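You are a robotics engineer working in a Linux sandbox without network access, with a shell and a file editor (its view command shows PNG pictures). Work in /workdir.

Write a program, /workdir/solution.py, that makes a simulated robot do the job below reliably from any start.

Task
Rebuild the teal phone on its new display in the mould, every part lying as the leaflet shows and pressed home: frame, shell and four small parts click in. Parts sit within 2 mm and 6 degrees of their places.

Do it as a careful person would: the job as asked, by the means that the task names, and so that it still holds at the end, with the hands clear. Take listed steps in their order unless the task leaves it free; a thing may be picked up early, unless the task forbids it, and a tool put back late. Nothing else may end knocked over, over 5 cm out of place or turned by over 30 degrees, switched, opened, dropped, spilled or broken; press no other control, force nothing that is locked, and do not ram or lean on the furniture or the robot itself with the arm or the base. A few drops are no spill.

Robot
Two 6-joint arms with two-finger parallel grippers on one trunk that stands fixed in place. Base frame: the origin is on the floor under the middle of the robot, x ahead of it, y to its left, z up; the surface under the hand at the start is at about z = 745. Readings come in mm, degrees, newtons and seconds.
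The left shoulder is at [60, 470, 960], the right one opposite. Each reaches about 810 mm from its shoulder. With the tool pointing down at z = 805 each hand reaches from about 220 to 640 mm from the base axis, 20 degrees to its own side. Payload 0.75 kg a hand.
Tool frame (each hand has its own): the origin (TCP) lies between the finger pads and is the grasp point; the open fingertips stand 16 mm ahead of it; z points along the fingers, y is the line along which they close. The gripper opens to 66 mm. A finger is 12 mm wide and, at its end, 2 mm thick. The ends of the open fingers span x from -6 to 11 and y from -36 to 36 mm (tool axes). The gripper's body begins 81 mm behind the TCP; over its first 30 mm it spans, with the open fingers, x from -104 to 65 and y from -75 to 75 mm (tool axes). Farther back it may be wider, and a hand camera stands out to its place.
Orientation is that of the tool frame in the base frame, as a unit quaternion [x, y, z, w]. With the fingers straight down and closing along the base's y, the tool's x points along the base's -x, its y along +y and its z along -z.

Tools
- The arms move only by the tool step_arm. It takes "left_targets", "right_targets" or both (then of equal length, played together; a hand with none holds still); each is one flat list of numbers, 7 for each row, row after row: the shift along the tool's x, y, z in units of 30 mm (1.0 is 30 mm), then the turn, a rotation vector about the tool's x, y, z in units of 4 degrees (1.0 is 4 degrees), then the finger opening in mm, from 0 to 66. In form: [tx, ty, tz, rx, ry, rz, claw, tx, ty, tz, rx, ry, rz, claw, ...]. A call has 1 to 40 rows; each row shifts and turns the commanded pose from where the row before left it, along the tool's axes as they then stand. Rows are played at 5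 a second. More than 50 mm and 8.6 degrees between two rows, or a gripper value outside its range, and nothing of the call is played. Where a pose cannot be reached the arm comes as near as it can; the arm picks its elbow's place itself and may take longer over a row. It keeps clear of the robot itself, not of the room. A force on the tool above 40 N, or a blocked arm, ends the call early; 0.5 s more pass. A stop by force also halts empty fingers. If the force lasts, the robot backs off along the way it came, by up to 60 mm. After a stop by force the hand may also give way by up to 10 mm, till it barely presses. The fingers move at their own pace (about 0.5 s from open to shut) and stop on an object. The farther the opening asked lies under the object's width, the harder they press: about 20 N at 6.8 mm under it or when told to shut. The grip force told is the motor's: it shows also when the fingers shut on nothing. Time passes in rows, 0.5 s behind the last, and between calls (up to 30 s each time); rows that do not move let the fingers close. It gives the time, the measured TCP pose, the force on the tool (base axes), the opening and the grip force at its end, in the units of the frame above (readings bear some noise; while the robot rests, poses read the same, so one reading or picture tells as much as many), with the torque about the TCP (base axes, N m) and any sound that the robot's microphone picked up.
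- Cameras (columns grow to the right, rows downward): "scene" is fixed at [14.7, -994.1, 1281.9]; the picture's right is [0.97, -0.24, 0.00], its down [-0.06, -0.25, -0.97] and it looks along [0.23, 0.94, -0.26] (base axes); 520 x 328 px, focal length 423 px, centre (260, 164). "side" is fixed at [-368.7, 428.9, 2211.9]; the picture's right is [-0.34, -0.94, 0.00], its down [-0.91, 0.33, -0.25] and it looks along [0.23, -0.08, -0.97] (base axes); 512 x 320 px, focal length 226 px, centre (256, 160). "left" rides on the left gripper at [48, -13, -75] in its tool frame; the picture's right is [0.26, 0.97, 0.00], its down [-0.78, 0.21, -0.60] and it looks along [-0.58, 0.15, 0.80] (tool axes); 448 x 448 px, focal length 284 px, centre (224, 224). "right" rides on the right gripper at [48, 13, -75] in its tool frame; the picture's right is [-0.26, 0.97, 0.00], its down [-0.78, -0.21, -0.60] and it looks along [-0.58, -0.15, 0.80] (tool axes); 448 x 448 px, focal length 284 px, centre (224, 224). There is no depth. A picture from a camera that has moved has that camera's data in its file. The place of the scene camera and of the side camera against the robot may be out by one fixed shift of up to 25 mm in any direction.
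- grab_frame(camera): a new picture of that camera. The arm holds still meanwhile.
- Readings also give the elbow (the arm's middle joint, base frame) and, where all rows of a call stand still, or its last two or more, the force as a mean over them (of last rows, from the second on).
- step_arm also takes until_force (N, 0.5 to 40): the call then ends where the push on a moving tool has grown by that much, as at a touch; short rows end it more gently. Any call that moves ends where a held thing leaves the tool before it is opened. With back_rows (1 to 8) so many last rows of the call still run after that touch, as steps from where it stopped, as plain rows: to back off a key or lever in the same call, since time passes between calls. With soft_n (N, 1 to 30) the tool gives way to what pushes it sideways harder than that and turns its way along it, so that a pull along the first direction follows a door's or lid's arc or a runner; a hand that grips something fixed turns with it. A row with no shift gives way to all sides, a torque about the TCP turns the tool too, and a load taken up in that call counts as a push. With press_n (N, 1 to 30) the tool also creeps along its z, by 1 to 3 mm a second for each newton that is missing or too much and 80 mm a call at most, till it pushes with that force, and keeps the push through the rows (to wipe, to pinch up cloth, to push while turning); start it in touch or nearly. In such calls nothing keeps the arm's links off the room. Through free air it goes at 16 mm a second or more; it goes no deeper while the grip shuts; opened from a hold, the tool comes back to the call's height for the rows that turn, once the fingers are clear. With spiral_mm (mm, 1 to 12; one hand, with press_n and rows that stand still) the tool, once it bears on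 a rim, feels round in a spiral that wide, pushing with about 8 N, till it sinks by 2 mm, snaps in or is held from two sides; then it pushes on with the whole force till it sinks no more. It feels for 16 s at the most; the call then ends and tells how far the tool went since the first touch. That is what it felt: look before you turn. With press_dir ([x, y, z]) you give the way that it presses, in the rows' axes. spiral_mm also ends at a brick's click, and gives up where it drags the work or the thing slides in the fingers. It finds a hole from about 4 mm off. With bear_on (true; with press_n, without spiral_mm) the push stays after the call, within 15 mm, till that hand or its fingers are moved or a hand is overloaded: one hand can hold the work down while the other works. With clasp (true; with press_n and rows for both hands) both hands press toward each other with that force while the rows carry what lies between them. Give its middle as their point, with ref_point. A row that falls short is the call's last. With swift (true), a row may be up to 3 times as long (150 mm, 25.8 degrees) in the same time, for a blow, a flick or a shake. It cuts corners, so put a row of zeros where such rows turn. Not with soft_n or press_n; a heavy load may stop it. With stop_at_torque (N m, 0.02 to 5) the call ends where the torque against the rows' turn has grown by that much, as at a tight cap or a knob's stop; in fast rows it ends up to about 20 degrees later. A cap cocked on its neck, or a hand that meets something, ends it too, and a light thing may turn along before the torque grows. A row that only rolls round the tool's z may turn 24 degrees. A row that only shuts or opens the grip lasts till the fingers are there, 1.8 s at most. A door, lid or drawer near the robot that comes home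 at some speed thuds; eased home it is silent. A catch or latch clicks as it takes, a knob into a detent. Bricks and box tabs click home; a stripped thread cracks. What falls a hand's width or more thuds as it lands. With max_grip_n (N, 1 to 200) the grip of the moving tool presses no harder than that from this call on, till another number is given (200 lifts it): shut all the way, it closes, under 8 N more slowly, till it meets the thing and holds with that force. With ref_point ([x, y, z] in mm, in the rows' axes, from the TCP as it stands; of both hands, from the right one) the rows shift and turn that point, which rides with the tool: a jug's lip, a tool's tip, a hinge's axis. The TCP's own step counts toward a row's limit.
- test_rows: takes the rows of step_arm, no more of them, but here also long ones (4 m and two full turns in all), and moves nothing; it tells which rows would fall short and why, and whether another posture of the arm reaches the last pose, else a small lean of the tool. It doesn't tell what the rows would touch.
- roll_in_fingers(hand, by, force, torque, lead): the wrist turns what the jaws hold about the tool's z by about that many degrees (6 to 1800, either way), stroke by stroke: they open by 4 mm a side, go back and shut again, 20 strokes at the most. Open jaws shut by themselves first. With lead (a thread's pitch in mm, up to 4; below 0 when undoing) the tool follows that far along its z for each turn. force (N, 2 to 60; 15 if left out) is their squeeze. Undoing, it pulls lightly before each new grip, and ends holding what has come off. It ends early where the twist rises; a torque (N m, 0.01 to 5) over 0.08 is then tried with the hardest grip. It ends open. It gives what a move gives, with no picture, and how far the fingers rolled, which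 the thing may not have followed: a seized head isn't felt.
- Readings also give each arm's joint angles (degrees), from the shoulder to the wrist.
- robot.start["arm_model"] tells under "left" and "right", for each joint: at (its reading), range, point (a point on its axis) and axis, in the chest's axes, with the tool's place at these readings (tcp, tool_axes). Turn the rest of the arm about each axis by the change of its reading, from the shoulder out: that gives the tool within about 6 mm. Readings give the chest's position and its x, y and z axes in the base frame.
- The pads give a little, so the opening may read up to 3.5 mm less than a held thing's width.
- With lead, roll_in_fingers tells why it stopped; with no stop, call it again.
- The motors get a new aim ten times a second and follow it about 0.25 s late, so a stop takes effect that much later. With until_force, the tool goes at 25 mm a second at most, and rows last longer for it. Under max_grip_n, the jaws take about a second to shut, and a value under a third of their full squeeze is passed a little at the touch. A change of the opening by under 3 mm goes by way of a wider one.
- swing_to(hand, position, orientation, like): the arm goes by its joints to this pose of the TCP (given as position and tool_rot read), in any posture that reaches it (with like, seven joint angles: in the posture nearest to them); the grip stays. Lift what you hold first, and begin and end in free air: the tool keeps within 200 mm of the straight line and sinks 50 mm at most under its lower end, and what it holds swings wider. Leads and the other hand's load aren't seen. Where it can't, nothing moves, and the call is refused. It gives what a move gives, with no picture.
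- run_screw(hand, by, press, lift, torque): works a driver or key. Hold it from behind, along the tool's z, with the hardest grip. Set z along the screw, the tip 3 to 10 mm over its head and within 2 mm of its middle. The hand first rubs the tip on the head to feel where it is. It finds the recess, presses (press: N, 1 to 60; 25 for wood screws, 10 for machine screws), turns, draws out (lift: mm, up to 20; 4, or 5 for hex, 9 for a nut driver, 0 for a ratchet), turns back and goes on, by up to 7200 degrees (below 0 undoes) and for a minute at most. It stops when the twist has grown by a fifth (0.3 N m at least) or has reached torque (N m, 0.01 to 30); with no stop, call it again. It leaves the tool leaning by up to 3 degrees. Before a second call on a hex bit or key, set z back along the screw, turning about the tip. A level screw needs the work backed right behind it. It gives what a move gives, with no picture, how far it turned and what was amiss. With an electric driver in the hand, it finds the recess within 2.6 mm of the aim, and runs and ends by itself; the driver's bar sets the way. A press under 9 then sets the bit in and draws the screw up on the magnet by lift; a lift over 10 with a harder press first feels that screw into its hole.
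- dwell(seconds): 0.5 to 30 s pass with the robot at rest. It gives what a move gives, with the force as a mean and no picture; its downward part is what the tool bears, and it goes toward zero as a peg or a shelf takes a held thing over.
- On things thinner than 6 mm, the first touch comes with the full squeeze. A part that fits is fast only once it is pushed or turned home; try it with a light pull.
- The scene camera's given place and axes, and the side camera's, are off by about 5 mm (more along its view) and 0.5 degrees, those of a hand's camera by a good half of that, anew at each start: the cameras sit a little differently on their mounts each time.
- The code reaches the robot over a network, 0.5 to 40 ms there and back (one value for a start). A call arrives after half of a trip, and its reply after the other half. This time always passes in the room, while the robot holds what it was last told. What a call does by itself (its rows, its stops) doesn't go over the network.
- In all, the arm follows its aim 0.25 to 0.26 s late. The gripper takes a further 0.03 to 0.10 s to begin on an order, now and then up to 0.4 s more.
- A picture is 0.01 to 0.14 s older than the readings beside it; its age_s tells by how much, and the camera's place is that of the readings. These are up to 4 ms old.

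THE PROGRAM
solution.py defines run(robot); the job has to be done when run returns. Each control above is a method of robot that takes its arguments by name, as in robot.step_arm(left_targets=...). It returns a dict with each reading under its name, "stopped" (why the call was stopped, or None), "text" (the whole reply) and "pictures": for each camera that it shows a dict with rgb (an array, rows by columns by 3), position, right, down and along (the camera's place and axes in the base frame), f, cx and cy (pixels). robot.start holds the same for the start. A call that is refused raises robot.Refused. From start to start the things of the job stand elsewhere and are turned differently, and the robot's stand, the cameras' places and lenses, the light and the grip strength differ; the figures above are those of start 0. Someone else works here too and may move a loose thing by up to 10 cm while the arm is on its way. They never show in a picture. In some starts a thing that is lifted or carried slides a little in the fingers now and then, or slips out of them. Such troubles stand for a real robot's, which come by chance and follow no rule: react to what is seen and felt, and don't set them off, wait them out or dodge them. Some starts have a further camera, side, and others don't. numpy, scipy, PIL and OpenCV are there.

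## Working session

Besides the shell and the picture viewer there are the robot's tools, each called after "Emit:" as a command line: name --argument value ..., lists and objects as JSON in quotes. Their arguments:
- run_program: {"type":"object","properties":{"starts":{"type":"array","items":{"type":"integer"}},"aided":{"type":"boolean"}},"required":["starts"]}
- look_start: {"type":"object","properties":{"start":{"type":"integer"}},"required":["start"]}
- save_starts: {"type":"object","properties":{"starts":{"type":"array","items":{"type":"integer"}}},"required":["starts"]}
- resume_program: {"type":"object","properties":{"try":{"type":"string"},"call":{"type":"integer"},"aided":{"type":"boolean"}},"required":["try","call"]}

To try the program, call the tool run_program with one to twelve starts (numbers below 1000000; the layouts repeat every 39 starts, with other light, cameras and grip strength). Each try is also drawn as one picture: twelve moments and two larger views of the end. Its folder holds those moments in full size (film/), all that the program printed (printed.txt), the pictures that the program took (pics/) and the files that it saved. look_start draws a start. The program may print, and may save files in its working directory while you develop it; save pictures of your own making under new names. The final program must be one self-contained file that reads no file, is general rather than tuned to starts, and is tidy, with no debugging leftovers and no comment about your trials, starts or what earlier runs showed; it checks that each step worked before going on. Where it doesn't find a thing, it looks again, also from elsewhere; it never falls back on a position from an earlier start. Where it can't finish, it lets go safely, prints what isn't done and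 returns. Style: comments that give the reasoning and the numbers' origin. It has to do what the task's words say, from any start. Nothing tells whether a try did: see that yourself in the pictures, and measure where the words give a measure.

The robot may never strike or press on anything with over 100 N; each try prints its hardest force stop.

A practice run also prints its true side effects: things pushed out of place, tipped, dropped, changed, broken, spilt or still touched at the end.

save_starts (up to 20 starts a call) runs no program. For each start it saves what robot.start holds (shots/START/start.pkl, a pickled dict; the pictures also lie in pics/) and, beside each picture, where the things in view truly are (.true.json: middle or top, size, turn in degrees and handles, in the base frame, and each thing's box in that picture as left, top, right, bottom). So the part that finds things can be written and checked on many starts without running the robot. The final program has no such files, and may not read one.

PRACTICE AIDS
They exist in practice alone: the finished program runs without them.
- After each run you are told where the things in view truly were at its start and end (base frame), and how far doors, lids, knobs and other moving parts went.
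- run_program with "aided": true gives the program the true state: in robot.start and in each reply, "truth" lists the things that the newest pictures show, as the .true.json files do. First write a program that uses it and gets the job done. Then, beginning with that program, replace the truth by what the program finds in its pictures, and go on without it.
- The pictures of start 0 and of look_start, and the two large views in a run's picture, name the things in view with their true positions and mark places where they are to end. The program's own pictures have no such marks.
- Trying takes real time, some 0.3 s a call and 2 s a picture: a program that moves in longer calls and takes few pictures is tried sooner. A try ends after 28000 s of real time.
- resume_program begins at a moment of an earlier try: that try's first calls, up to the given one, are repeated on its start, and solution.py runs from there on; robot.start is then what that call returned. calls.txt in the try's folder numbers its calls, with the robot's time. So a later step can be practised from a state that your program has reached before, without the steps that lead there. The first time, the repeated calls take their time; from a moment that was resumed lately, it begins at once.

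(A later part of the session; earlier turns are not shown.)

```bash
cd /workdir; cat src/h_job.py
```

```text
# ---------------------------------------------------------------- the job

# The steps in the leaflet's order.
# host, at: what a part lies on, and where. yaw: 0 or 180 grips across its width, 90 along its length.
# depth: how far the fingertips stay over its underside (enough to clear the pockets' 1.1 mm rims, where it is thick enough).
# lead: the height over its place at which it meets its guides. stop: the height down to which it goes freely while held.
# reads: how high over its place it measures when it is home, since the camera finds rounded edges a little low.
Step = namedtuple('Step', 'part host at yaw depth lead stop reads clicks')
STEPS = [Step('display', 'mould', (0, 0, 23), 0, -1.4, 4.5, 0, -0.55, False),
         Step('frame', 'mould', (0, 0, 25.05), 0, -0.9, 3.5, 1.3, -0.8, True),
         Step('vib', 'frame', (-55.4, 18.6, 1.2), 180, 1.8, 1.1, 0, -0.55, False),
         Step('selfie', 'frame', (-55.4, -15, 1.5), 180, 1.7, 1.1, 0, -0.2, False),
         Step('ear', 'frame', (-55.4, 2.2, 1), 90, 1.7, 1.1, 0, 0.1, False),
         Step('main', 'frame', (-34.35, 0, 1), 180, -0.6, 3.5, 2, 0.05, False),
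         Step('shield', 'main', (-3, -9, 1.25), 180, 0.5, 2.3, 2.3, -0.05, True),
         Step('cam', 'main', (-5.1, 14.05, 1.1), 90, 1.4, 0.8, 0, -0.15, True),
         Step('charge', 'frame', (49.55, 2.1, 1.3), 0, 1.8, 3.2, 0, -0.15, False),
         Step('speaker', 'frame', (49.7, -18.5, 1.4), 90, 2, 1.1, 0, -0.1, True),
         Step('jack', 'frame', (52.3, 20.05, 1.3), 90, 2, 1.1, 0, -0.05, False),  # by its ends, clear of the charging board
         Step('batt', 'frame', (8.8, 0, 1.5), 0, 2, 1.1, 0, -0.3, False),
         Step('shell', 'frame', (0, 0, 1.5), 0, 2, 3, 1, -0.6, True),
         Step('glass', 'shell', (-39.5, 14, 6.55), 180, 1.1, 0.8, 0, -0.25, True)]

# Neither hand reaches both the module rest and the mould where they stand, so both are slid here for the work.
WORK = dict(mould=flat(285, -38, TABLE, -90), modules=flat(440, -280, TABLE, -90))
EXPECTED = dict(panels=(500, 340), mould=(530, 120), modules=(500, -130))  # where to look first

# The charging board's edges end too near the next pockets' rims, so it is held by the outer end of its socket.
SOCKET = Slab(7.3, -2.1, 5, 8.2, 0, 0.8, 3.35, METAL)
TURN = (40, -48)  # the leans, one way and the other, at which the gripper's body still clears the table by about 8 mm

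# tool: its pose in the part's axes. proper: whether the part can be put in its place while so held.
# over_table: how high the fingertips then are over the bare table, if that is what the part lies on.
Grasp = namedtuple('Grasp', 'tool width opening proper over_table')


def grasps(step, block):
    """The ways to grip a part from above, each with its drawback as a number and how far it may be raised."""
    slab = block.slab if block else SOCKET if step.part == 'charge' else SHAPES[step.part][0]
    depth = 0.4 * slab.z1 if block else step.depth
    for swivel, drawback in ((0, 0), (-180, 1), (90, 3), (-90, 3))[:2 if slab is SOCKET else 4]:
        yaw = step.yaw + swivel
        length, width = slab.plan[2:4][::-1 if yaw % 180 else 1]
        square = swivel % 180 == 0 or REPEATS.get(step.part, 180) < 180
        # Beside an obstacle, a small part can be taken with no more than the pads' edges on its middle.
        for shift in (0, -0.23 * length, 0.23 * length) + (-4, 4) * int(length < 14):
            for gap in (6, 4.5) if slab is SOCKET else (12, 8, 6, 4.5):
                if width + gap < 68:
                    tool = gripping(flat(*slab.plan[:2], 0, yaw) @ flat(x=shift), 0, depth)
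                    proper = square and abs(shift) < length / 4
                    # The fingertips must catch at least the last 0.7 mm of the part's flank.
                    yield (Grasp(tool, width, min(width + gap, 66), proper and not block, depth - slab.z0),
                           drawback + 6 * abs(shift) / length + 8 / gap + 3 * (not proper),
                           (1.95 if step.part == 'frame' else slab.z1) - 0.7 - depth)


@cache
def quarter_turns(slab, on_side):
    """The ways to grip a block with a leaning hand, each with the tool's pose that sets it down a quarter turned."""
    sides, height, ways = np.array(slab.plan[2:4]), slab.z1, []
    for yaw in (0,) if on_side else sorted((0, 180, 90, -90), key=lambda yaw: sides[::-1 if yaw % 180 else 1][0]):
        length, width = sides[::-1 if yaw % 180 else 1]
        # The fingertips are 10 mm wide. Their low corner goes this far short of the block's middle, so that the
        # pads still cover the middle, and the block hangs nearly down to the table when the other corner is the low one.
        short, lean = np.clip(0.55 * height, 1.5, 4), np.radians(TURN[0])
        tool = gripping(flat(yaw=yaw) @ flat(x=short - 5 * np.cos(lean)), 0, 5 * np.sin(lean), TURN[0])
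        hanging = max(short + length / 2 - 5 * np.sin(np.radians(-TURN[1])), 5 * np.sin(np.radians(-TURN[1])))
        ways.append((Grasp(tool, width, width + 14, False, 0), gripping(flat(yaw=yaw), 0, hanging, TURN[1])))
    return ways


class Job:
    def __init__(self, robot):
        self.bench, self.left, self.right = Bench(), Hand(robot, 'left'), Hand(robot, 'right')
        self.busy, self.done = None, []
        self.home = {}  # where each station that has been slid stood before
        self.arranged = False  # whether the mould and the module rest stand at their places of work
        self.gripped = None  # the held part's pose in the tool when it was gripped, or last seen to have slid
        self.proper = False  # whether the held part can be put in its place as it is held
        self.last = None  # where the part in work was last known to be
        self.misses = 0  # how often that part has been found beside or over its place
        self.trim = np.zeros(2)  # how far beside its place it is aimed, as these misses have taught
        self.snags = 0  # how often in a row the fingers have caught on something else as they closed on it
        self.mended = 0  # how many of the clips heard to spring open have been seen to

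    def use(self, hand):
        """Only one hand is over the work at a time; the other waits far to its own side."""
        if self.busy not in (hand, None):
            self.busy.travel(pose((330, -420 * self.busy.mirror, 950), DOWN))
        self.busy = hand
        return hand

    def persist(self, action, *arguments, tries=4):
        """Repeat an action that meets with trouble, each time from free air."""
        for tries_left in range(tries - 1, -1, -1):
            try:
                return action(*arguments)
            except Trouble as trouble:
                log('TROUBLE', action.__name__, trouble)
                print(f'Trouble: {trouble}.')
                self.back_off()
                if not tries_left:
                    raise Stuck(str(trouble)) from None

    def back_off(self):
        hand = self.busy
        with suppress(Trouble):
            if not hand.part and hand.opening > hand.grip + 3:  # it still grips the mould, or a part that it was about to lift
                hand.fingers(hand.opening + 10)
        with suppress(Trouble):
            hand.swing(flat(z=max(15, TABLE + 70 - hand.tip[2])) @ hand.pose)

    def calibrate(self, hand):
        """Learn how the camera sits on the hand from the fingers, against a background that shows them well."""
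        for x, y in ((350, 400), (430, 330), (330, 250)):
            self.use(hand).swing(pose((x, -y * hand.mirror, 950), DOWN))
            views = []
            for opening in (40, 66):
                hand.fingers(opening)
                views.append(hand.look())
            if hand.calibrate(views) > 0.75:
                return

    def find(self, hand, station):
        """Locate a station anew, and note if someone has moved it from its place of work."""
        before = hand.place.get(station, flat(*EXPECTED[station]))
        self.bench.locate(self.use(hand), station, before[:2, 3], EXPECTED[station])
        if station in WORK and norm((hand.place[station] - before)[:2, 3]) > 35:
            self.arranged = False
            self.left.unsure.add('mould')

    def prepare(self):
        for hand in (self.right, self.left):
            self.persist(self.calibrate, hand)
        for hand, station in ((self.left, 'panels'), (self.right, 'modules')):
            self.persist(self.find, hand, station)
        self.left.unsure.add('mould')

    def arrange(self):
        """Bring the module rest and the mould to their places of work."""
        self.bring(self.right, 'modules', WORK['modules'], 20)
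        self.bring(self.left, 'mould', WORK['mould'], 12)
        self.right.place['mould'] = self.left.place['mould']
        self.right.loosen('mould', 15, 6, 3)
        self.right.unsure.add('mould')
        self.arranged = True

    def bring(self, hand, station, goal, tolerance):
        """Slide a station until it stands within so many mm, and degrees, of goal. Gives how far off it stays."""
        for tries_left in range(6, -1, -1):
            if station in hand.unsure:
                self.find(hand, station)
            off = inv(goal) @ hand.place[station]
            error = max(norm(off[:2, 3]), abs(yaw_of(off)))
            if error < tolerance or not tries_left:
                return error
            if station == 'mould' and self.done:
                self.shove(off)
            else:
                self.slide(hand, station, goal)

    def shove(self, off):
        """Push the mould, which stands so in its goal's axes, along one of these. It goes sideways near the robot.

        The open fingers push on its base: a pull on the phone would spring the clips."""
        axis = max((0, 1) if off[1, 3] < 0 else (1, 0), key=lambda k: min(abs(off[k, 3]), 8 + 0.1 * norm(off[:2, 3])))
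        back = np.sign(off[axis, 3]) * np.eye(2)[axis]
        edge, facing = back * SHAPES['mould'][0].plan[2:4] / 2, np.degrees(np.arctan2(back[1], back[0]))
        upright = {facing: 10, facing + 180: -20}  # for either yaw of the hand, the lean that stands the leading flanks upright

        def motion(longest):
            return inv(off) @ flat(*off[:2, 3] - back * min(abs(off[axis, 3]), longest), off[2, 3])

        def tools(hand, yaw, lean, longest):  # the fingers' flanks meet the base when their tips' middle is 6 mm from it
            return [gripping(hand.place['mould'] @ place @ flat(*edge + gap * back), yaw, 6, lean)
                    for place, gap in ((np.eye(4), 16), (motion(longest), 6))]

        def merit(plan):  # slanting flanks ride up on the base, so they go only until there is room to lean
            (hand, yaw, lean, longest), (start, end) = plan, tools(*plan)
            spare, slant = min(hand.spare(start), hand.spare(end), 30), abs(lean - upright[yaw])
            fit = spare > 8 and (slant <= 5 or longest < 70) and reliefs[hand].is_free(start, 66, 2)
            return spare - slant / 2 + longest / 20 if fit else -np.inf

        reliefs = {hand: self.bench.relief(hand, None) for hand in (self.left, self.right)}
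        plan = max(product(reliefs, upright, range(-20, 21, 5), (60, 160, 320)), key=merit)
        if merit(plan) == -np.inf:
            log('NO SHOVE', off[:2, 3])
            return
        hand = self.use(plan[0])
        if 'mould' in hand.unsure:
            self.find(hand, 'mould')
        hand.grip = 66
        hand.travel(flat(z=50) @ tools(*plan)[0])
        self.bench.watch(hand, 'mould')
        start, end = tools(*plan)
        hand.run_in(start, 14)
        left = hand.creep(start)
        log('shove', hand.side, plan[1:], merit(plan), off[:2, 3], yaw_of(off), left, hand.tip)
        for either in reliefs:
            either.unsure.add('mould')
        if left > 2:
            raise Trouble('something is in the way beside the mould')
        hand.plough(end, 2)
        hand.rise(50)
        for either in reliefs:
            either.place['mould'] = either.place['mould'] @ motion(plan[-1])

    def slide(self, hand, station, goal):
        """Slide a station over the table: a rest by the fingertips' friction on a bare spot, the heavier mould by its pad."""
        handle, yaw, span = dict(modules=((48, -52, 4.3), 90, 0), panels=((0, -45, 4.1), 90, 0),
                                 mould=((-20, 0, 17.5), 0, 44))[station]

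        def tool(place, lean):
            return gripping(place @ flat(*handle), yaw, 0, lean)

        start = self.use(hand).place[station]
        goal = flat(*goal[:2, 3], start[2, 3], yaw_of(goal))
        lean = max(range(-40, 41, 5), key=lambda a: min(30, *(hand.spare(tool(p, a)) for p in (start, goal))) - abs(a) / 10)
        hand.grip = opening = span + 14 if span else 30
        hand.travel(hand.above(tool(start, lean), 40))
        self.bench.confirm(hand, station)
        start = hand.place[station]
        self.home.setdefault(station, start)
        hand.run_in(tool(start, lean), 20)
        self.bench.confirm(hand, station)
        start = hand.place[station]
        left = hand.creep(tool(start, lean), 0 if span else -3)
        hand.relax()
        log('slide', station, lean, left)
        if left > (2 if span else 4):
            raise Trouble(f'something is in the way on the {NAMES[station]}')
        hand.unsure.add(station)
        if span:
            hand.fingers(0)
            if abs(hand.opening - span) > 3:
                hand.fingers(opening)
                raise Trouble('the mould was not gripped')
        hand.haul(flat(*goal[:2, 3], start[2, 3], yaw_of(goal)) @ inv(start), 2 if span else 4)
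        hand.fingers(opening)
        hand.rise(40)
        self.bench.locate(hand, station, goal[:2, 3], start[:2, 3])
        log('now', station, hand.place[station][:3, 3], yaw_of(hand.place[station]), hand.bias)

    def seat(self, step):
        """A part's place in the mould's axes."""
        return self.bench.parts['mould'].get(step.host, np.eye(4)) @ flat(*step.at)

    def offset(self, step):
        """The pose of a part on the mould in the axes of its place."""
        return inv(self.seat(step)) @ self.bench.parts['mould'][step.part]

    def error(self, step):
        """How far a part's middle lies beside its place, and how far it is turned."""
        off = self.offset(step)
        return norm(off[:2, 3]), abs(wrap(yaw_of(off), REPEATS.get(step.part, 360)))

    def is_near_seat(self, step):
        if step.part not in self.bench.parts['mould'] or step.part in self.bench.blocks:
            return False
        return norm(self.offset(step)[:3, 3]) < 5 and self.error(step)[1] < 15

    def is_in_bounds(self, step):
        beside, turned = self.error(step)
        return beside < 1.8 and turned < 5.7  # the task's bounds, less the measure's error

    def choose_grasp(self, hand, step, place, relief):
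        """The best grasp for which the fingers have room, raised as far as the ground demands; None if there is none."""
        # A small part propped on its pocket's rim is gripped as deep as if it were home, or its low side would slip out.
< truncated lines 270-472 >
        """See in a picture taken at the mould how the held part sits in the fingers."""
        tool = inv(hand.place['mould']) @ hand.tool
        axes = np.kron(np.eye(2), self.gripped[:3, :3].T)
        (firm, as_gripped), (slid, as_slid) = (
            self.bench.measure([view], 'mould', hand.part, tool @ self.gripped, axes @ leeway @ axes.T)
            for leeway in (spread(0.3, 0.1, 0.2, 0.3, 1, 0.3), spread(3, 0.1, 2, 0.3, 6, 0.3)))
        # A looser fit always gains a few edge points by chance; only a clear gain means that the part has slid (down).
        if as_slid.share > 0.5 and as_slid.count > 1.3 * as_gripped.count + 4 and (slid - tool @ self.gripped)[2, 3] < 1:
            hand.held = self.gripped = inv(tool) @ slid
            log('SLID', hand.part)
        elif as_gripped.share > 0.5:
            hand.held = inv(tool) @ firm

    def put(self, hand, step):
        """Set the held part into its place. A landing is good to about 0.5 mm, so it may take a few."""
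        def goal(height=0):
            return hand.place['mould'] @ self.seat(step) @ flat(*self.trim, height) @ inv(hand.held)

        def miss():
            return (inv(goal() @ hand.held) @ hand.tool @ hand.held)[:3, 3]

        clicks = self.clicks()
        hand.travel(hand.above(goal(step.lead), 26), TABLE + 40, 25)
        for tries_left in range(4, -1, -1):
            self.check_grip(hand, self.bench.confirm(hand, 'mould'))
            hand.run_in(goal(step.lead), 14)
            self.check_grip(hand, self.bench.confirm(hand, 'mould'))
            hand.creep(goal(step.lead))
            log('at lead', step.part, miss(), hand.bearing())
            # The shield has no guides, and is let go just over its clips: let go under load, they can take before it is down.
            if self.clicks() == clicks and step.stop < step.lead:
                hand.creep(goal(), -1, False)
            log('down', miss(), hand.bearing())
            hand.relax()
            log('relaxed', miss(), hand.bearing())
            self.check_grip(hand, self.bench.watch(hand, 'mould')[0])
            aside, high = np.abs(miss()[:2]).max(), miss()[2] - step.stop
            log('seen', miss(), truth(step.part))
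            in_guides = aside < 1 and high < 0.6 and step.stop < step.lead
            if self.clicks() > clicks or aside < 0.4 or in_guides or not tries_left:
                break
            hand.rise(24)
        self.let_go(hand, step)

    def let_go(self, hand, step):
        hand.part = None
        hand.fingers(hand.span + (4 if hand.span < 20 else 7))  # any wider, they would shove a small part's neighbours
        log('opened', hand.opening - hand.span)
        self.bench.parts['mould'][step.part] = self.seat(step)
        hand.rise(22)

    def clicks(self):
        """How many clips hold, by ear."""
        return sum(hand.snaps - hand.pops for hand in (self.left, self.right))

    def inspect(self, hand, step, least=0.4):
        """Measure a part in the mould from four sides; at least this share of its edges must show. Tells whether it is home."""
        lying, seat, tools, views = self.bench.parts['mould'], hand.place['mould'] @ self.seat(step), [], []
        for yaw in (0, 90, 180, 270):
            leaning = (gripping(seat, yaw, 0, lean) @ flat(12, 0, -22 - radius(step.part) / 2) for lean in (-24, -16, -8, 0))
            tools += islice((tool for tool in leaning if hand.spare(tool) > 25
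                             and clears_platform(carry(tool, fingers_and_body(66, 66)))), 1)
        hand.grip, wrist = 66, hand.joints(hand.tool)[5]
        for tool in sorted(tools, key=lambda tool: -wrist * hand.joints(tool)[5]):
            hand.travel(tool, TABLE + 45)
            views.append(self.bench.confirm(hand, 'mould', self.bench.corners_of(hand, step.part)))
        lying.pop(step.part)
        if lying:
            self.bench.follow_phone(views)
        seat = lying[step.part] = self.seat(step)
        at, fit = self.bench.measure(views, 'mould', step.part, seat, PROPPED)
        if fit.share < least:
            raise Astray('it is not to be seen at its place', hand.place['mould'] @ seat)
        lying[step.part] = flat(z=-step.reads) @ at
        log('INSPECT', step.part, fit.share, twist(inv(seat) @ at), self.aside(step), len(views), truth(step.part))
        # Propped on a rim, its middle is 0.55 mm high, and on its clips 1.1 mm; the measure is good to about 0.1 mm.
        # If it keeps measuring just too high, it is the measure that is off.
        limit = (0.55 if step.clicks else 0.32) + 0.05 * max(self.misses - 4, 0)
        play = 2 if step.part == 'charge' else 0.65  # that board has pins instead of a pocket, and turns on them
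        home = self.offset(step)[2, 3] + 0.4 * max(self.aside(step) - play, 0) < limit and self.is_in_bounds(step)
        if home:
            lying[step.part] = flat(*at[:2, 3], seat[2, 3], yaw_of(at))
        return home

    def aside(self, step):
        """How far a part's corners lie beside their places."""
        return np.abs((corners(step.part, self.offset(step)) - corners(step.part, np.eye(4)))[:, :2]).max()

    def press(self, hand, step, most):
        """Press on a part's middle with the shut fingertips. More than some 10 N would spring a clip again."""
        top = max(slab.z1 for slab in SHAPES[step.part] if not slab.wall and norm(slab.plan[:2]) < 1)
        spot = gripping(level(self.bench.parts['mould'][step.part]), step.yaw - 180, top)
        hand.grip = 66
        hand.travel(hand.above(hand.place['mould'] @ spot, 28), TABLE + 45)
        self.bench.confirm(hand, 'mould')
        goal = hand.place['mould'] @ spot
        hand.fingers(0)
        hand.run_in(goal, 10)
        sounds = hand.sounds
        hand.creep(goal, -3)
        log('touch', step.part, hand.tip - carry(goal, TIP), hand.bearing())
        if hand.sounds == sounds:
            hand.push(most)
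        hand.relax()
        hand.rise(22)

    def nudge(self, hand, step):
        """Shove a propped part off its pocket's rim, by closing the fingers lightly round its place. Tells if they could."""
        body, off, relief = SHAPES[step.part][0], self.offset(step)[:2, 3], self.bench.relief(hand, step.part)
        axis = np.abs(off).argmax()
        width, way = body.plan[2 + axis], -np.sign(off) * (np.arange(2) == axis)

        def goal(yaw, further=0):  # a little beyond the place, where the pocket's far wall stops the part
            return gripping(hand.place['mould'] @ self.seat(step) @ flat(*(0.25 + further) * way), yaw, step.depth)

        choices = [(yaw, width + gap) for gap in (7, 9, 11) for yaw in step.yaw + np.array([0, -90, 90, -180])
                   if (yaw % 180 == 0) == axis and abs(off[axis]) + 1.5 < gap / 2 and width + gap < 66
                   and relief.room(goal(yaw), width + gap, width) > 0 and hand.spare(goal(yaw)) > 25]
        if not choices or not 0 < step.depth < body.z1 or abs(off[1 - axis]) > 2.5:
            return False
        (yaw, hand.grip), further = choices[0], 0
        hand.travel(hand.above(goal(yaw), 28), TABLE + 45)
        for _ in range(3):
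            self.bench.confirm(hand, 'mould')
            hand.run_in(goal(yaw, further), 14)
            self.bench.confirm(hand, 'mould')
            left = hand.creep(goal(yaw, further), 0.15)
            hand.relax()
            beyond = (hand.tip - carry(goal(yaw), TIP)) @ hand.place['mould'][:3, :2] @ way
            log('NUDGE', step.part, way, hand.grip - width, left, beyond, truth(step.part))
            if step.depth + left < body.z1 - 0.35 and -0.35 < beyond < 0.6:
                hand.fingers(width - 1)
                log('pinched', hand.opening - width)
                hand.fingers(width + 5)
                hand.rise(22)
                return True
            further -= 0.6 * np.clip(beyond, -1, 1)
            hand.rise(24)
        return False

    def settle(self, hand, step, clicks):
        """See whether a part at its place is home, pressing it if it has clips, until so many clips hold."""
        for presses in range(1 + 3 * step.clicks):
            if presses:
                self.press(hand, step, 6.5 + 1.2 * presses)
            home, clipped = self.inspect(hand, step), step.clicks and self.clicks() >= clicks
            # A clipped part can't be taken out again. And a click may have been cancelled out by another clip's springing.
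            if clipped and presses or home and (clipped or presses == 3 * step.clicks):
                at = self.bench.parts['mould'][step.part]
                self.bench.parts['mould'][step.part] = flat(*at[:2, 3], self.seat(step)[2, 3], yaw_of(at))
                return True
            if not (home or clipped) and self.aside(step) > (0.7 if presses else 1.5):
                break
        self.misses += 1
        print(f'The {NAMES[step.part]} is not home yet.')
        return False

    def mend(self, hand):
        """A clip has been heard to spring open, which needn't show: press each part that has clips, gently at first."""
        pops, clipped = self.left.pops + self.right.pops, [step for step in STEPS if step.clicks and self.is_near_seat(step)]
        for most in (5, 8):
            for step in reversed(clipped[4:] or clipped):  # the shell covers the first four
                if self.clicks() < len(clipped):
                    log('MEND', step.part)
                    self.press(hand, step, most)
        self.mended = pops
        print(f'A clip sprang open; now {self.clicks()} of {len(clipped)} hold.')

    def search(self, hand, part):
        """Find a part that has gone astray, and list it with the nearest station. Gives the hand that can reach it."""
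        bench, other = self.bench, self.left if hand is self.right else self.right
        if bench.seek(hand, part, self.last, 9.5) or bench.comb(hand, part, self.last):
            return hand
        if bench.comb(self.use(other), part, self.last):
            return other
        if bench.seek(self.use(hand), part, self.last, 1):
            return hand
        raise Stuck(f'the {NAMES[part]} was not found')

    def fit(self, step):
        """Do one step of the leaflet, and see that it is done."""
        bench, part = self.bench, step.part
        hand = self.left if part in WAITING['panels'] else self.right
        clicks, troubles = self.clicks() + step.clicks, 0
        self.misses, self.trim, bench.finds, bench.combed = 0, np.zeros(2), [], set()
        deadline = self.busy.time + 1800  # some twenty times what a step takes when all goes well
        for _ in takewhile(lambda _: self.busy.time < deadline, range(50)):
            try:
                if not self.arranged and not hand.part:
                    self.arrange()
                elif self.use(hand).unsure:
                    self.find(hand, min(hand.unsure))
                elif hand.part and (troubles > 2 or not self.proper or not self.arranged):
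                    self.set_aside(hand)
                elif hand.part:
                    self.put(hand, step)
                elif self.mended < self.left.pops + self.right.pops:
                    self.mend(hand)
                elif part in self.done:
                    break
                elif not bench.station_of(part):
                    hand = self.search(hand, part)
                elif self.is_near_seat(step) and self.settle(hand, step, clicks):
                    self.done.append(part)
                    print('The {} is home, {:.1f} mm and {:.1f} degrees off.'.format(NAMES[part], *self.error(step)))
                elif not (self.is_near_seat(step) and self.misses % 3 and self.nudge(hand, step)):
                    self.reach_for(hand, step)
                    self.fetch(hand, step)
                    troubles = 0
            except Trouble as trouble:
                log('TROUBLE', part, type(trouble).__name__, trouble.place[:3, 3] if isinstance(trouble, Astray) else trouble)
                print(f'Trouble with the {NAMES[part]}: {trouble}.')
                troubles += 1
                if isinstance(trouble, Astray):
                    self.last = trouble.place
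                stray = bench.finds and not hand.part and part not in self.done
                if isinstance(trouble, Astray) or troubles > 2 and stray:  # it may be a false find
                    troubles = 0
                    for lying in bench.parts.values():
                        lying.pop(part, None)
                self.back_off()
        if part not in self.done:
            raise Stuck(f'the {NAMES[part]} could not be fitted')

    def review(self):
        """Before the shell covers them, see that no small part has since been jolted out of its place."""
        for step in (step for step in STEPS if not step.clicks and radius(step.part) < 20):
            with suppress(Trouble):
                self.inspect(self.use(self.right), step, 0.25)  # its neighbours now hide some of its edges
                if self.is_in_bounds(step) and self.offset(step)[2, 3] < 0.8:
                    continue
            print(f'The {NAMES[step.part]} may have left its place.')
            self.done.remove(step.part)
            self.fit(step)

    def reach_for(self, hand, step):
        """Get ready to fetch a part: pull its rest nearer if need be, and look at the mould, which a panel will hide."""
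        station, lying = self.bench.station_of(step.part), self.bench.pose_of(hand, step.part)
        short = 60 - hand.spare(gripping(level(lying), step.yaw, 30))
        if short > 5 and station == 'panels' and self.bench.parts[station][step.part][2, 3] > 3:
            self.slide(hand, station, flat(*-(short + 15) * hand.outward(lying[:3, 3])) @ hand.place[station])
        if step.part in ('display', 'shell', 'glass') and station != 'mould':
            hand.travel(hand.above(gripping(hand.place['mould'] @ self.seat(step), step.yaw), 60), TABLE + 80)
            self.bench.confirm(hand, 'mould')

    def finish(self):
        """Let go of whatever is held, slide the stations back to where they stood, and take the hands clear."""
        if self.busy.part:
            with suppress(Trouble, Stuck):
                self.set_aside(self.busy)
        for station, hand in (('panels', self.left), ('mould', self.left), ('modules', self.right)):
            if station in self.home:
                home = self.home[station]  # at the very end of the arm's reach, it stops a little short
                short = np.clip(norm((home[:3, 3] - hand.shoulder)[:2]) - 600, 0, 20)
                with suppress(Stuck):
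                    if self.persist(self.bring, hand, station, flat(*-short * hand.outward(home[:3, 3])) @ home, 22) < 30:
                        continue
                print(f'Not done: the {NAMES[station]} is not back at its place.')
        with suppress(Stuck):
            self.persist(self.use, None)
```

```bash
cd /workdir; cat src/f_hand.py
```

```text
# ---------------------------------------------------------------- the hands

# A finger as the hand camera shows it: tool x, distance out from the finger's inner face, tool z.
FINGER_EDGES = np.array([[(14.61, 15.36, -15), (8.08, 2.78, 15.83)], [(8.38, 0.02, 15.83), (-1.53, 0.02, 15.91)],
                         [(-1.53, 0.02, 15.91), (-17.7, 4.44, -30)]])
FINGER_BODY = np.array([(8.4, 0, 15.9), (8.1, 2.8, 15.9), (-1.5, 0, 15.9), (-1.5, 2.8, 15.9),
                        (22.4, 6.6, -52), (22.4, 30.5, -52), (-25.7, 6.6, -52), (-25.7, 30.5, -52)])
TIP = np.array([3.4, 0, 15.9])  # midway between the fingertips' ends


def on_finger(points, side, opening):
    return (points + (0, opening / 2, 0)) * (1, side, 1)


@cache
def fingers_and_body(opening, shut):
    """Points in the tool that fill the room which the fingers sweep between two openings, and the body's front."""
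    points = [(x, side * y, TIP[2] - up) for up in (0, 4, 8, 14, 22, 32) for side in (-1, 1)
              for x in np.linspace(-1.5 - 0.35 * up, 8.4 + 0.21 * up, 5)
              for y in np.linspace(shut / 2, opening / 2 + 2.8 + 0.41 * up, 5)]
    return np.r_[points, lifted(lattice(175, 156, 6) - (19.5, 0), -75)]


def gripping(place, yaw, height=0, lean=0):
    """The tool's pose with its fingertips at this height over a place."""
    return place @ flat(z=height, yaw=yaw) @ pose(axes=turn((0, lean, 0)) @ DOWN) @ pose(-TIP)


class Hand(Arm):
    """An arm with its camera, and what it has learnt from its pictures.

    The readings are off by millimetres and degrees, mostly because each joint's zero is off. A Kalman filter
    follows these six errors together with the stations' places (x, y, z and yaw each). The waist's error is taken
    as nil, so each hand has places of its own."""

    def __init__(self, robot, side):
        super().__init__(robot, side)
        self.mount = inv(self.pose) @ View(robot.start['pictures'][side]).told
        self.bias, self.place, self.unsure = np.zeros(6), {}, set()  # unsure: stations that must be sought anew
        self.doubt = spread(0, 0.6, 0.6, 2.5, 2.5, 4, *[0] * 4 * len(STATIONS))
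        self.free = []  # the upward force read (the joints' friction) at each step of a free descent
        self.local = np.eye(4)  # what the last picture showed beyond the joints' errors

    @property
    def tool(self):
        """Where the tool truly is."""
        return self.local @ self.forward(self.joints(self.pose) + self.bias)

    @property
    def tip(self):
        return carry(self.tool, TIP)

    def look(self):
        self.local = np.eye(4)
        reply = self.robot.grab_frame(camera=self.side)
        self.listen(reply)
        view = View(reply['pictures'][self.side], self.tool @ self.mount)
        for side in (-1, 1):
            view.hide(carry(self.tool, on_finger(FINGER_BODY, side, self.opening)))
        view.opening, view.fingers = self.grip, view.hidden.copy()
        if self.part:
            view.hide(corners(self.part, self.tool @ self.held))
        return view

    def loosen(self, station, shift, yaw, height=0):
        """Allow for a station having moved by about so much."""
        k = 6 + 4 * STATIONS.index(station)
        self.doubt[k:k + 4, k:k + 4] += spread(shift, shift, height, yaw)

    def fix(self, view, station, bodies):
        """Learn from a picture of a station, given as bodies in its own axes. Tells whether it was recognised."""
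        pivot, place, k = pose(self.tip), self.place[station], 6 + 4 * STATIONS.index(station)
        effect = np.zeros((6, len(self.doubt)))  # how the station seems to move with each unknown
        effect[:, :6] = -self.gearing(self.joints(self.pose) + self.bias, self.tip)
        effect[:3, k:k + 3], effect[5, k + 3] = np.eye(3), 1
        effect[:3, k + 3] = np.cross((0, 0, np.pi / 180), self.tip - place[:3, 3])
        leeway = effect @ self.doubt @ effect.T + spread(0.3, 0.3, 0.3, 0.15, 0.15, 0.15)
        pixels = 2 * np.sqrt(np.trace(leeway[:3, :3])) * view.focal / (view.camera[2, 3] - TABLE) + 3
        reaches = [reach for reach in (16, 9) if reach < 1.5 * pixels] + [5, 2]
        fit = align([view], [(slabs, place @ at) for slabs, at in bodies], range(len(bodies)), pivot, leeway, reaches)
        seen = twist(inv(pivot) @ fit.motion @ pivot)
        log('fix', station, reaches[0], fit.share, fit.count, seen, 'sd', np.sqrt(np.diag(fit.doubt)))
        view.entry.update(station=station, cam=inv(fit.motion @ place) @ view.camera, bodies=bodies, share=fit.share)
        if fit.share < 0.42 or fit.count < 12:
            return False
        gain = self.doubt @ effect.T @ np.linalg.inv(leeway)
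        step, tool = gain @ seen, inv(fit.motion @ place) @ self.tool
        # Large steps are good only to first order, and the joints' errors change a little with posture.
        self.doubt += spread(*0.1 * step) - gain @ (leeway - fit.doubt) @ gain.T
        self.doubt[1:6, 1:6] += 0.01 ** 2 * np.eye(5)
        self.bias += step[:6]
        for name, change in zip(STATIONS, step[6:].reshape(-1, 4)):
            if name in self.place:
                self.place[name] = flat(*self.place[name][:3, 3] + change[:3], yaw_of(self.place[name]) + change[3])
        self.local = np.eye(4)
        self.local = self.place[station] @ tool @ inv(self.tool)
        view.camera = self.tool @ self.mount
        return True

    def calibrate(self, views):
        """Fit the camera's place on the hand to the fingers' outlines. Gives the share of them that it explains."""
        steps = np.linspace(0.12, 0.88, 12)[:, None, None]
        samples = (FINGER_EDGES[:, 0] * (1 - steps) + FINGER_EDGES[:, 1] * steps).reshape(-1, 3)
        ahead = samples + 0.01 * np.tile(FINGER_EDGES[:, 1] - FINGER_EDGES[:, 0], (len(steps), 1))
        prior, change = np.diag(1 / np.square([3, 3, 3, 0.3, 0.3, 0.3])), np.zeros(6)
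        for reach in (30, 20, 12, 6, 3, 3):
            slopes, found = [], []
            for view, side in ((view, side) for view in views for side in (-1, 1)):
                def pixels(points, extra=0):
                    return view.pixels(carry(inv(self.mount @ untwist(change + extra)), on_finger(points, side, view.opening)))
                at = pixels(samples)
                normals = (pixels(ahead) - at)[:, ::-1] * (-side, side)
                normals /= norm(normals, axis=1, keepdims=True)
                shift, strength = dark_edge(view.image, at, normals, reach)
                keep = (strength > 1.2) & np.all((at > 2) & (at < view.size - 3), 1)
                slopes.append(np.array([((pixels(samples, k) - at) * normals).sum(1) * 100 for k in np.eye(6) / 100]).T[keep])
                found.append(shift[keep])
            slopes, found, step = np.concatenate(slopes), np.concatenate(found), np.zeros(6)
            for width in np.geomspace(reach, max(reach / 8, 0.3), 8):
                weighted = slopes.T / (1 + ((found - slopes @ step) / width) ** 2) / width ** 2
                step = np.linalg.solve(weighted @ slopes + prior, weighted @ found - prior @ change)
            change += step
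        share = np.sum(np.abs(found - slopes @ step) < 0.5) / (2 * len(views) * len(samples))
        if share > 0.75:
            self.mount = self.mount @ untwist(change)
        return share

    def aim(self, goal, start=None):
        """The command that brings the tool to goal: each joint leads by its friction, the way it turns from start."""
        joints = self.joints(inv(self.local) @ goal)
        way = joints - self.joints(inv(self.local) @ (self.tool if start is None else start))
        return self.forward(self.weightless(joints - self.bias) + STICTION * np.clip(way / 0.1, -1, 1))

    def go(self, goal):
        self.swing(self.aim(goal))

    def travel(self, goal, clear=TABLE + 110, pace=45, **options):
        """Go to a pose far off, keeping the fingertips at least this high on the way."""
        command, start, rows = self.command, self.tool, []
        for stop in (flat(z=max(0, clear - self.tip[2])) @ start, flat(z=max(0, clear - carry(goal, TIP)[2])) @ goal, goal):
            if norm(twist(inv(start) @ stop)) > 1e-6:
                rows += self.line(self.aim(stop, start), pace)
                self.command, start = rows[-1], stop
        self.command = command
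        self.play(rows + rows[-1:], **options)

    def fingers(self, opening, force=200):
        self.grip = float(np.clip(opening, 0, 66))
        self.play([self.command], max_grip_n=force)

    def bearings(self, tool):
        """Level directions at a tool pose, inward and sideways, and how far the tool goes each way for a mm of descent.

        On this slant shoulder, elbow and waist all keep turning one way, so none of them sticks. Going inward
        at twice the rate, the shoulder would stand still."""
        wrist = carry(tool, (0, 0, -HAND))
        outward, reach = self.outward(wrist), norm((wrist - self.shoulder)[:2])
        elbow_alone = np.tan(np.arccos(min(reach / (norm(UPPER_ARM) + FOREARM), 0.97)))
        return np.array([-outward, self.mirror * np.cross((0, 0, 1), outward)]), np.array([min(0.3, elbow_alone / 2), 0.2])

    def slant(self, tool):
        ways, rates = self.bearings(tool)
        return rates @ ways - (0, 0, 1)

    def above(self, goal, height):
        return flat(*-height * self.slant(goal)) @ goal

    def edge_down(self, drop, aside):
        """One short step down, and as nearly so far aside as no joint has to turn back for."""
        ways, rates = self.bearings(self.tool)
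        self.swing(flat(*np.clip(ways @ aside, 0, 2.2 * drop * rates) @ ways - (0, 0, drop)) @ self.command)

    def run_in(self, goal, height):
        """Come down from some 15 mm higher to this height over goal, which takes up the slack in the joints."""
        self.go(self.above(goal, height + 7))
        self.go(self.above(goal, height))
        self.free = [self.force[2]]

    def bearing(self):
        """How hard the hand bears on something. Friction alone reads as about 2.4 N on the way down."""
        return self.force[2] - np.clip(np.median(self.free), 2, 3.5)

    def creep(self, goal, height=0, slanting=True):
        """Come down towards goal, to this height over it or until something bears or clicks. Gives the height left."""
        target, sounds = carry(goal, TIP), self.sounds
        slant = self.slant(goal) if slanting else np.array([0, 0, -1])
        for _ in range(25):
            left = self.tip[2] - target[2]
            if left < height + 0.35 or self.bearing() > 2.5 or self.sounds > sounds:
                break
            if slanting and left > 2:
                self.free.append(self.force[2])
            drop = np.clip(0.55 * (left - height), 0.9, 4)
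            self.edge_down(drop, drop * slant + 0.7 * (target - left * slant - self.tip))
        return self.tip[2] - target[2]

    def push(self, most):
        """Push straight down, harder by 1.5 N at a time, until a clip is heard or the hand bears with this force."""
        sounds = self.sounds
        for _ in range(8):
            if self.sounds == sounds and self.bearing() < most:
                torques = -1.5 * self.gearing(self.joints(self.pose), carry(self.pose, TIP))[2] * 180 / np.pi / 1000
                self.swing(self.forward(self.joints(self.command) + torques / STIFFNESS))
                log('  press', self.bearing())

    def relax(self):
        """Take every joint's command back to the middle of its stiction: the hand stays, and no push is left."""
        self.swing(self.forward(self.weightless(self.joints(self.pose))))

    def haul(self, motion, press):
        """Press on what the fingertips touch, and slide it over the table by this motion."""
        goal = motion @ self.tool
        self.play([self.command] * 2, press_n=press)
        self.play(self.line(self.aim(goal), 10) + [self.aim(goal)] * 8, press_n=press)
        for _ in range(3):
            miss = (goal - self.tool)[:2, 3]
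            log('slid', miss, self.force, self.opening)
            if norm(miss) < 12:
                break
            further = flat(*0.8 * miss) @ self.command
            self.play(self.line(further, 5) + [further] * 10, press_n=press)
        self.relax()  # the arm is wound up by some 30 mm, and would spring on when lifted

    def plough(self, goal, tolerance):
        """Go to a pose against a drag. This winds the arm up, so each short step makes up for what the last one lacked."""
        start, lead = self.tool, np.zeros(3)
        change, way = twist(inv(start) @ goal), carry(goal, TIP) - self.tip
        count = int(norm(way) / 10) + 3
        for k in range(1, count + 12):
            tool = start @ untwist(min(k / count, 1) * change)
            self.swing(flat(*lead) @ self.aim(tool))
            miss = carry(tool, TIP) - self.tip
            lead += (0.6, 0.6, 0.3) * miss
            lead[2] += 0.15 * max(self.force[2] - 3, 0)  # bearing down would only add to the drag
            log('  plough', k, count, miss, lead, self.force, turn_of(self.tool @ inv(tool)))
            if norm(self.force) > 28 or k >= count and miss @ way < tolerance * norm(way):
                break
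        self.relax()

    def rise(self, height):
        """Go up from the relaxed state. The first millimetres are by shoulder and wrist alone, which is straightest."""
        start, step = self.tip[2], np.array([0, -0.4, 0, 0, 0.35, 0])
        joints = self.joints(self.command) - STICTION * (0, 1, 0, 0, 0, 0)
        for count in range(1, 5):
            self.swing(self.forward(joints + step * count))
            if self.tip[2] > start + 4:
                break
        self.swing(flat(z=start + height - self.tip[2]) @ self.forward(self.joints(self.command) - STICTION * (0, 0, 1, 0, 0, 0)))

    def vantage(self, point, distance):
        """A tool pose that shows point in the free part of the picture, leaning outward as far as reach demands."""
        outward = self.outward(point)
        ray = self.mount[:3, :3] @ (0, -0.3, 1)
        for lean in range(0, 60, 5):
            axes = turn((0, 0, np.degrees(np.arctan2(outward[1], outward[0])))) @ turn((0, -lean, 0)) @ DOWN
            tool = pose(point - axes @ (self.mount[:3, 3] + distance * ray / norm(ray)), axes)
            if self.spare(tool) > 35:
                break
        return tool
```

```bash
cd /workdir; cat src/b_arm.py; cat src/g_relief.py | sed -n 1,120p; cat src/a_base.py | head -30
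```

```text
# ---------------------------------------------------------------- the arms

# Link lengths and joint ranges as robot.start['arm_model'] gives them; all joints are counted as on the right arm.
UPPER_ARM, FOREARM, HAND = np.array([59.55, 0, 300]), 300, 199.7
LOWEST, HIGHEST = np.array([-175, -104, 2, -175, -105, -175]), np.array([175, 70, 178, 175, 126, 175])
STIFFNESS = np.array([1.5, 4.6, 3.9, 0.3, 0.8, 0.2])  # N m for each degree that a joint trails its command
STICTION = np.array([0.13, 0.87, 0.3, 0.1, 0.15, 0.15])  # degrees that its command must lead before a joint turns
DOWN = turn((0, 180, 0))


class Trouble(Exception):
    """A step can't be finished as planned."""


class Astray(Trouble):
    """The part in work has slipped or isn't where it was; place is its last known pose."""

    def __init__(self, why, place):
        super().__init__(why)
        self.place = place


class Stuck(Exception):
    """A step can't be finished at all."""


class Arm:
    """One arm as its readings tell it, and the pose it was last commanded to."""

    def __init__(self, robot, side):
        self.robot, self.side = robot, side
        self.mirror = 1 if side == 'right' else -1
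        self.shoulder = np.array(robot.start['chest position']) + (60, -470 * self.mirror, 0)
        self.grip, self.snaps, self.pops = 66, 0, 0  # how often a clip has been heard to take, and to spring open
        self.part = self.held = self.span = None  # the part in the fingers, its pose in the tool, and the opening then
        self.note(robot.start)
        self.command = self.pose

    def note(self, reply):
        name = self.side + '_'
        self.pose = pose(reply[name + 'position'], Rotation.from_quat(reply[name + 'tool_rot']).as_matrix())
        self.force, self.opening, self.time = np.array(reply[name + 'contact_force']), reply[name + 'opening'], reply['t']
        self.listen(reply)

    def listen(self, reply):
        heard = ' '.join(line for line in reply['text'].split('\n') if line.startswith('heard'))
        self.snaps, self.pops = self.snaps + heard.count('snap'), self.pops + heard.count('pop')

    @property
    def sounds(self):
        return self.snaps + self.pops

    def order(self, control, **arguments):
        """Make a move, take in the reply, and raise what went wrong."""
        try:
            reply = control(**arguments)
        except self.robot.Refused as refusal:
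            self.command = self.pose
            raise Trouble(str(refusal)) from None
        self.note(reply)
        stopped = reply.get('stopped') or ''
        if stopped:
            self.command = self.pose
        if self.part and ('left the tool' in stopped or self.opening < self.span - 2.5):
            self.part = None
            raise Astray('it has slipped out of the fingers', self.pose @ self.held)
        if stopped and 'left the tool' not in stopped:
            raise Trouble(stopped)

    def forward(self, joints):
        """The tool's pose at these joint angles."""
        upper = pose(self.shoulder, turn((0, 0, joints[0])) @ turn((0, joints[1], 0)))
        wrist = pose((0, 0, FOREARM), Rotation.from_euler('ZYZ', joints[3:], degrees=True).as_matrix())
        return upper @ pose(UPPER_ARM, turn((0, joints[2], 0))) @ wrist @ flat(z=HAND)

    def gearing(self, joints, point):
        """How the tool shifts at this point, and turns, for a degree of each joint."""
        back = inv(self.forward(joints)) @ pose(point)
        return np.array([twist(pose(-point) @ self.forward(joints + k) @ back) * 100 for k in np.eye(6) / 100]).T

    def joints(self, tool):
        """Joint angles for a tool pose, elbow up."""
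        wrist = tool[:3, 3] - HAND * tool[:3, 2] - self.shoulder
        upper, crank = norm(UPPER_ARM), np.arctan2(UPPER_ARM[0], UPPER_ARM[2])
        cosine = (wrist @ wrist - upper ** 2 - FOREARM ** 2) / (2 * upper * FOREARM)
        if cosine > 1:
            raise Trouble('out of reach')
        bend = np.arccos(cosine)
        rise = np.arctan2(norm(wrist[:2]), wrist[2]) - np.arctan2(FOREARM * np.sin(bend), upper + FOREARM * cosine)
        waist, shoulder, elbow = np.degrees([np.arctan2(wrist[1], wrist[0]), rise - crank, bend + crank])
        forearm = turn((0, 0, waist)) @ turn((0, shoulder + elbow, 0))
        return np.r_[waist, shoulder, elbow, Rotation.from_matrix(forearm.T @ tool[:3, :3]).as_euler('ZYZ', degrees=True)]

    def weightless(self, joints):
        """The command that holds the joints at these angles with no help from their friction."""
        upper, fore, hand = np.sin(np.radians([joints[1] + 11, joints[1] + joints[2], joints[1] + joints[2] + joints[4]]))
        return joints - (0, 1.6 * upper, 0.42 * fore, 0, 0.3 * hand, 0)  # degrees that each link sags when level

    def spare(self, tool):
        """How far (mm) the wrist stays within the arm's stretch; small too where a joint nears its end."""
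        stretch = norm(UPPER_ARM) + FOREARM - norm(tool[:3, 3] - HAND * tool[:3, 2] - self.shoulder)
        if stretch <= 0:
            return stretch
        joints = self.joints(tool)
        return min(stretch, 4 * min((joints - LOWEST).min(), (HIGHEST - joints).min(), joints[4] - 8))

    def outward(self, point):
        """The level direction from the shoulder to a point."""
        way = (point - self.shoulder) * (1, 1, 0)
        return way / norm(way)

    def play(self, poses, **options):
        """Command these poses, a row each."""
        rows = []
        for step in poses:
            rows += [*twist(inv(self.command) @ step) / (30, 30, 30, 4, 4, 4), self.grip]
            self.command = step
        for k in range(0, len(rows), 7 * 40):
            self.order(self.robot.step_arm, **{self.side + '_targets': [float(x) for x in rows[k:k + 7 * 40]]}, **options)

    def line(self, goal, pace=45):
        """Rows along a straight line from the present command, at most pace mm and 7 degrees each."""
        start = self.command
        change, wrist = inv(start) @ goal, self.joints(goal)[5] - self.joints(start)[5]
        roll = np.degrees(np.arctan2(change[1, 0] - change[0, 1], change[0, 0] + change[1, 1]))
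        roll = wrist + wrap(roll - wrist)  # the way round that keeps the last joint in its range
        shift, tilt = goal[:3, 3] - start[:3, 3], turn_of(goal @ flat(yaw=-roll) @ inv(start))
        count = int(np.ceil(max(norm(shift) / pace, (norm(tilt) + abs(roll)) / 7.5, 1)))
        return [pose(start[:3, 3] + shift * k, turn(tilt * k) @ start[:3, :3] @ turn((0, 0, roll * k)))
                for k in np.arange(1, count + 1) / count]

    def swing(self, goal):
        """Go to a pose by the joints. This hits their angles several times more exactly than rows do."""
        like = np.insert(self.joints(goal) * (self.mirror, 1, 1, self.mirror, 1, self.mirror), 2, 0)
        self.command = goal
        self.order(self.robot.swing_to, hand=self.side, position=goal[:3, 3].tolist(), like=like.tolist(),
                   orientation=Rotation.from_matrix(goal[:3, :3]).as_quat().tolist())

# ---------------------------------------------------------------- the lie of the land


class Relief:
    """How high things stand on the table, on a grid of millimetres."""

    CORNER, SIZE = np.array([100, -640]), np.array([700, 1280])

    def __init__(self, bodies, table):
        self.heights, self.table = np.full(self.SIZE, table, np.float32), table
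        lids = [carry(place, lid) for slabs, place in bodies for slab in slabs for lid in slab.lids]
        for lid in sorted(lids, key=lambda lid: lid[:, 2].mean()):
            corners_ = np.rint((lid[:, :2] - self.CORNER)[:, ::-1] * 16).astype(np.int32)
            cv2.fillConvexPoly(self.heights, corners_, float(lid[:, 2].mean()), shift=4)
        self.sure = cv2.erode(self.heights, np.ones((3, 3)))  # without the doubtful millimetre along each edge
        self.widened = cache(lambda margin: cv2.dilate(self.heights, np.ones((2 * margin + 1,) * 2)))

    def cell(self, points):
        return tuple(np.moveaxis(np.clip(np.rint(points[..., :2] - self.CORNER), 0, self.SIZE - 1).astype(int), -1, 0))

    def at(self, points):
        return self.heights[self.cell(points)]

    def under(self, part, place, margin):
        """The heights under a part and so far round it."""
        return self.at(carry(place, lifted(lattice(*np.add(SHAPES[part][0].plan[2:4], 2 * margin), 1.5), 0)))

    def is_on_table(self, place):
        return place[2, 3] < self.table + 2 and tilt_of(place) < 1

    def room(self, tool, opening, shut):
        """How far a hand, closing from one opening to another, stays over everything."""
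        points = carry(tool, fingers_and_body(opening, shut))
        return (points[:, 2] - self.sure[self.cell(points)]).min()

    def is_free(self, tool, opening, margin):
        """Whether a hand stays so far beside everything that stands higher than it."""
        points = carry(tool, fingers_and_body(opening, 0))
        points = points[(points[:, 0] > MAT[0, 0]) | (points[:, 2] < PLATFORM + 10 + margin)]  # the others clear the platform
        return np.all(on_mat(points, margin - OVERHANG) & (points[:, 2] + 1 > self.widened(margin)[self.cell(points)]))

    def clearings(self, part, place, margin):
        """Places where the ground is level so far round a part, the nearest first."""
        for point in mat_points(8, place, radius(part) + 20):
            heights = self.under(part, flat(*point, 0, yaw_of(place)), margin)
            if np.ptp(heights) < 1:
                yield flat(*point, heights.max(), yaw_of(place))

    def route(self, part, start, goal, shoulder):
        """Points about 4 mm apart from start to goal, keeping off edges where the part would tip over if it slipped."""
        coarse = cv2.dilate(self.heights, np.ones((5, 5)))[::4, ::4]
        size, n = np.add(SHAPES[part][0].plan[2:4], 12 if radius(part) < 50 else 0), 2 * int(radius(part) / 4) + 7
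        yaw = yaw_of(start) + wrap(yaw_of(goal) - yaw_of(start), 180) / 2
        local = carry(flat(yaw=-yaw), lifted(lattice(4 * n, 4 * n, 4), 0))[:, :2].reshape(n, n, 2)
        inside = np.all(np.abs(local) < size / 2, -1)
        cost = 5 + cv2.morphologyEx(self.heights, cv2.MORPH_GRADIENT, np.ones((15, 15)))[::4, ::4] * min(1, 10 / radius(part))
        for k in range(2):
            ends = (np.uint8(inside & (side * local[..., k] > size[k] / 5)) for side in (-1, 1))
            one, other = (cv2.dilate(coarse, end, borderType=cv2.BORDER_REPLICATE) for end in ends)
            cost += np.abs(one - other) * (size.min() / size[k]) ** 3  # a long part tipped endwise is still easy to grip
        points = np.indices(cost.shape).reshape(2, -1).T * 4 + self.CORNER
        stretch = max(norm(end[:2, 3] - shoulder[:2]) for end in (start, goal))
        cost = cost.ravel() + np.maximum(norm(points - shoulder[:2], axis=1) - stretch - 5, 0)
        cost += np.maximum(MAT[0, 0] + 55 - points[:, 0], 0)
        cells = np.arange(cost.size).reshape(coarse.shape)[2:-2, 2:-2].ravel()
        hops = np.array([(0, 1), (1, 0), (1, 1), (1, -1), (1, 2), (2, 1), (1, -2), (2, -1)])
        here, there = np.tile(cells, len(hops)), (cells + (hops @ (coarse.shape[1], 1))[:, None]).ravel()
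        tolls = (cost[here] + cost[there]) * norm(points[here] - points[there], axis=1)
        graph = coo_matrix((tolls, (here, there)), (cost.size,) * 2)
        first, last = (norm(points - end[:2, 3], axis=1).argmin() for end in (start, goal))
        onward, way = csgraph.dijkstra(graph, False, last, True)[1], [first]
        while way[-1] != last:
            way.append(onward[way[-1]])
        return np.r_[[start[:2, 3]], points[way[1:-1]], [goal[:2, 3]]]


def along(route, count):
    """So many points evenly along a route, from its first to its last."""
    gone = np.r_[0, np.cumsum(norm(np.diff(route, axis=0), axis=1))]
    return np.array([np.interp(np.linspace(0, gone[-1], count), gone, line) for line in route.T]).T


def length_of(route):
    return norm(np.diff(route, axis=0), axis=1).sum()


# ---------------------------------------------------------------- finding a part that may lie any way up


def tones(image):
    """Colours as two hues and a brightness, on log scales, so that light and shade change only the last."""
    logs = 2 * np.log(image)
    return np.stack([logs[..., 0] - logs[..., 1], logs[..., 2] - logs[..., 1], logs.mean(-1)], -1)


def likelihood(seen, expected, deviations):
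    return np.exp(-0.5 * (((seen - expected) / deviations) ** 2).sum(-1)) / np.prod(deviations, -1)


def resemblance(seen, expected):
    """The likelihood of tones where a colour is expected. Cameras differ more on strong hues than on greys."""
    return likelihood(seen, expected, (0.08, 0.08, 0.5) + np.abs(expected) * (0.2, 0.2, 0))


def contours(image):
    """How steeply the tones change at each pixel."""
    return norm([cv2.Sobel(image, -1, k, 1 - k, scale=1 / 8) for k in (0, 1)], axis=(0, 3))


class Stray:
    """Weighs poses of a part by how much better it explains the pictures than what was there without it."""

    def __init__(self, part, relief):
        self.part, self.relief, self.views, body = part, relief, (), SHAPES[part][0]
        spacing = np.sqrt(np.prod(body.plan[2:4]) / np.clip(20 * body.radius, 100, 300))
        plan = lattice(*body.plan[2:4], spacing)
        plan = plan[body.covers(plan)]
        top = np.array([(slab.z1, *slab.top) for slab in SHAPES[part]])
        top = top[np.max([k * slab.covers(plan) for k, slab in enumerate(SHAPES[part])], 0)]
import copy
from collections import namedtuple
from contextlib import suppress
from functools import cache
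from itertools import islice, product, takewhile

import cv2
import numpy as np
from scipy.sparse import coo_matrix, csgraph
from scipy.spatial.transform import Rotation

# ---------------------------------------------------------------- poses (4x4 matrices, mm and degrees)


def turn(vector):
    return Rotation.from_rotvec(vector, degrees=True).as_matrix()


def turn_of(matrix):
    return Rotation.from_matrix(matrix[:3, :3]).as_rotvec(degrees=True)


def pose(position=(0, 0, 0), axes=np.eye(3)):
    out = np.eye(4)
    out[:3, :3], out[:3, 3] = axes, position
    return out


def flat(x=0, y=0, z=0, yaw=0):
    return pose((x, y, z), turn((0, 0, yaw)))
```

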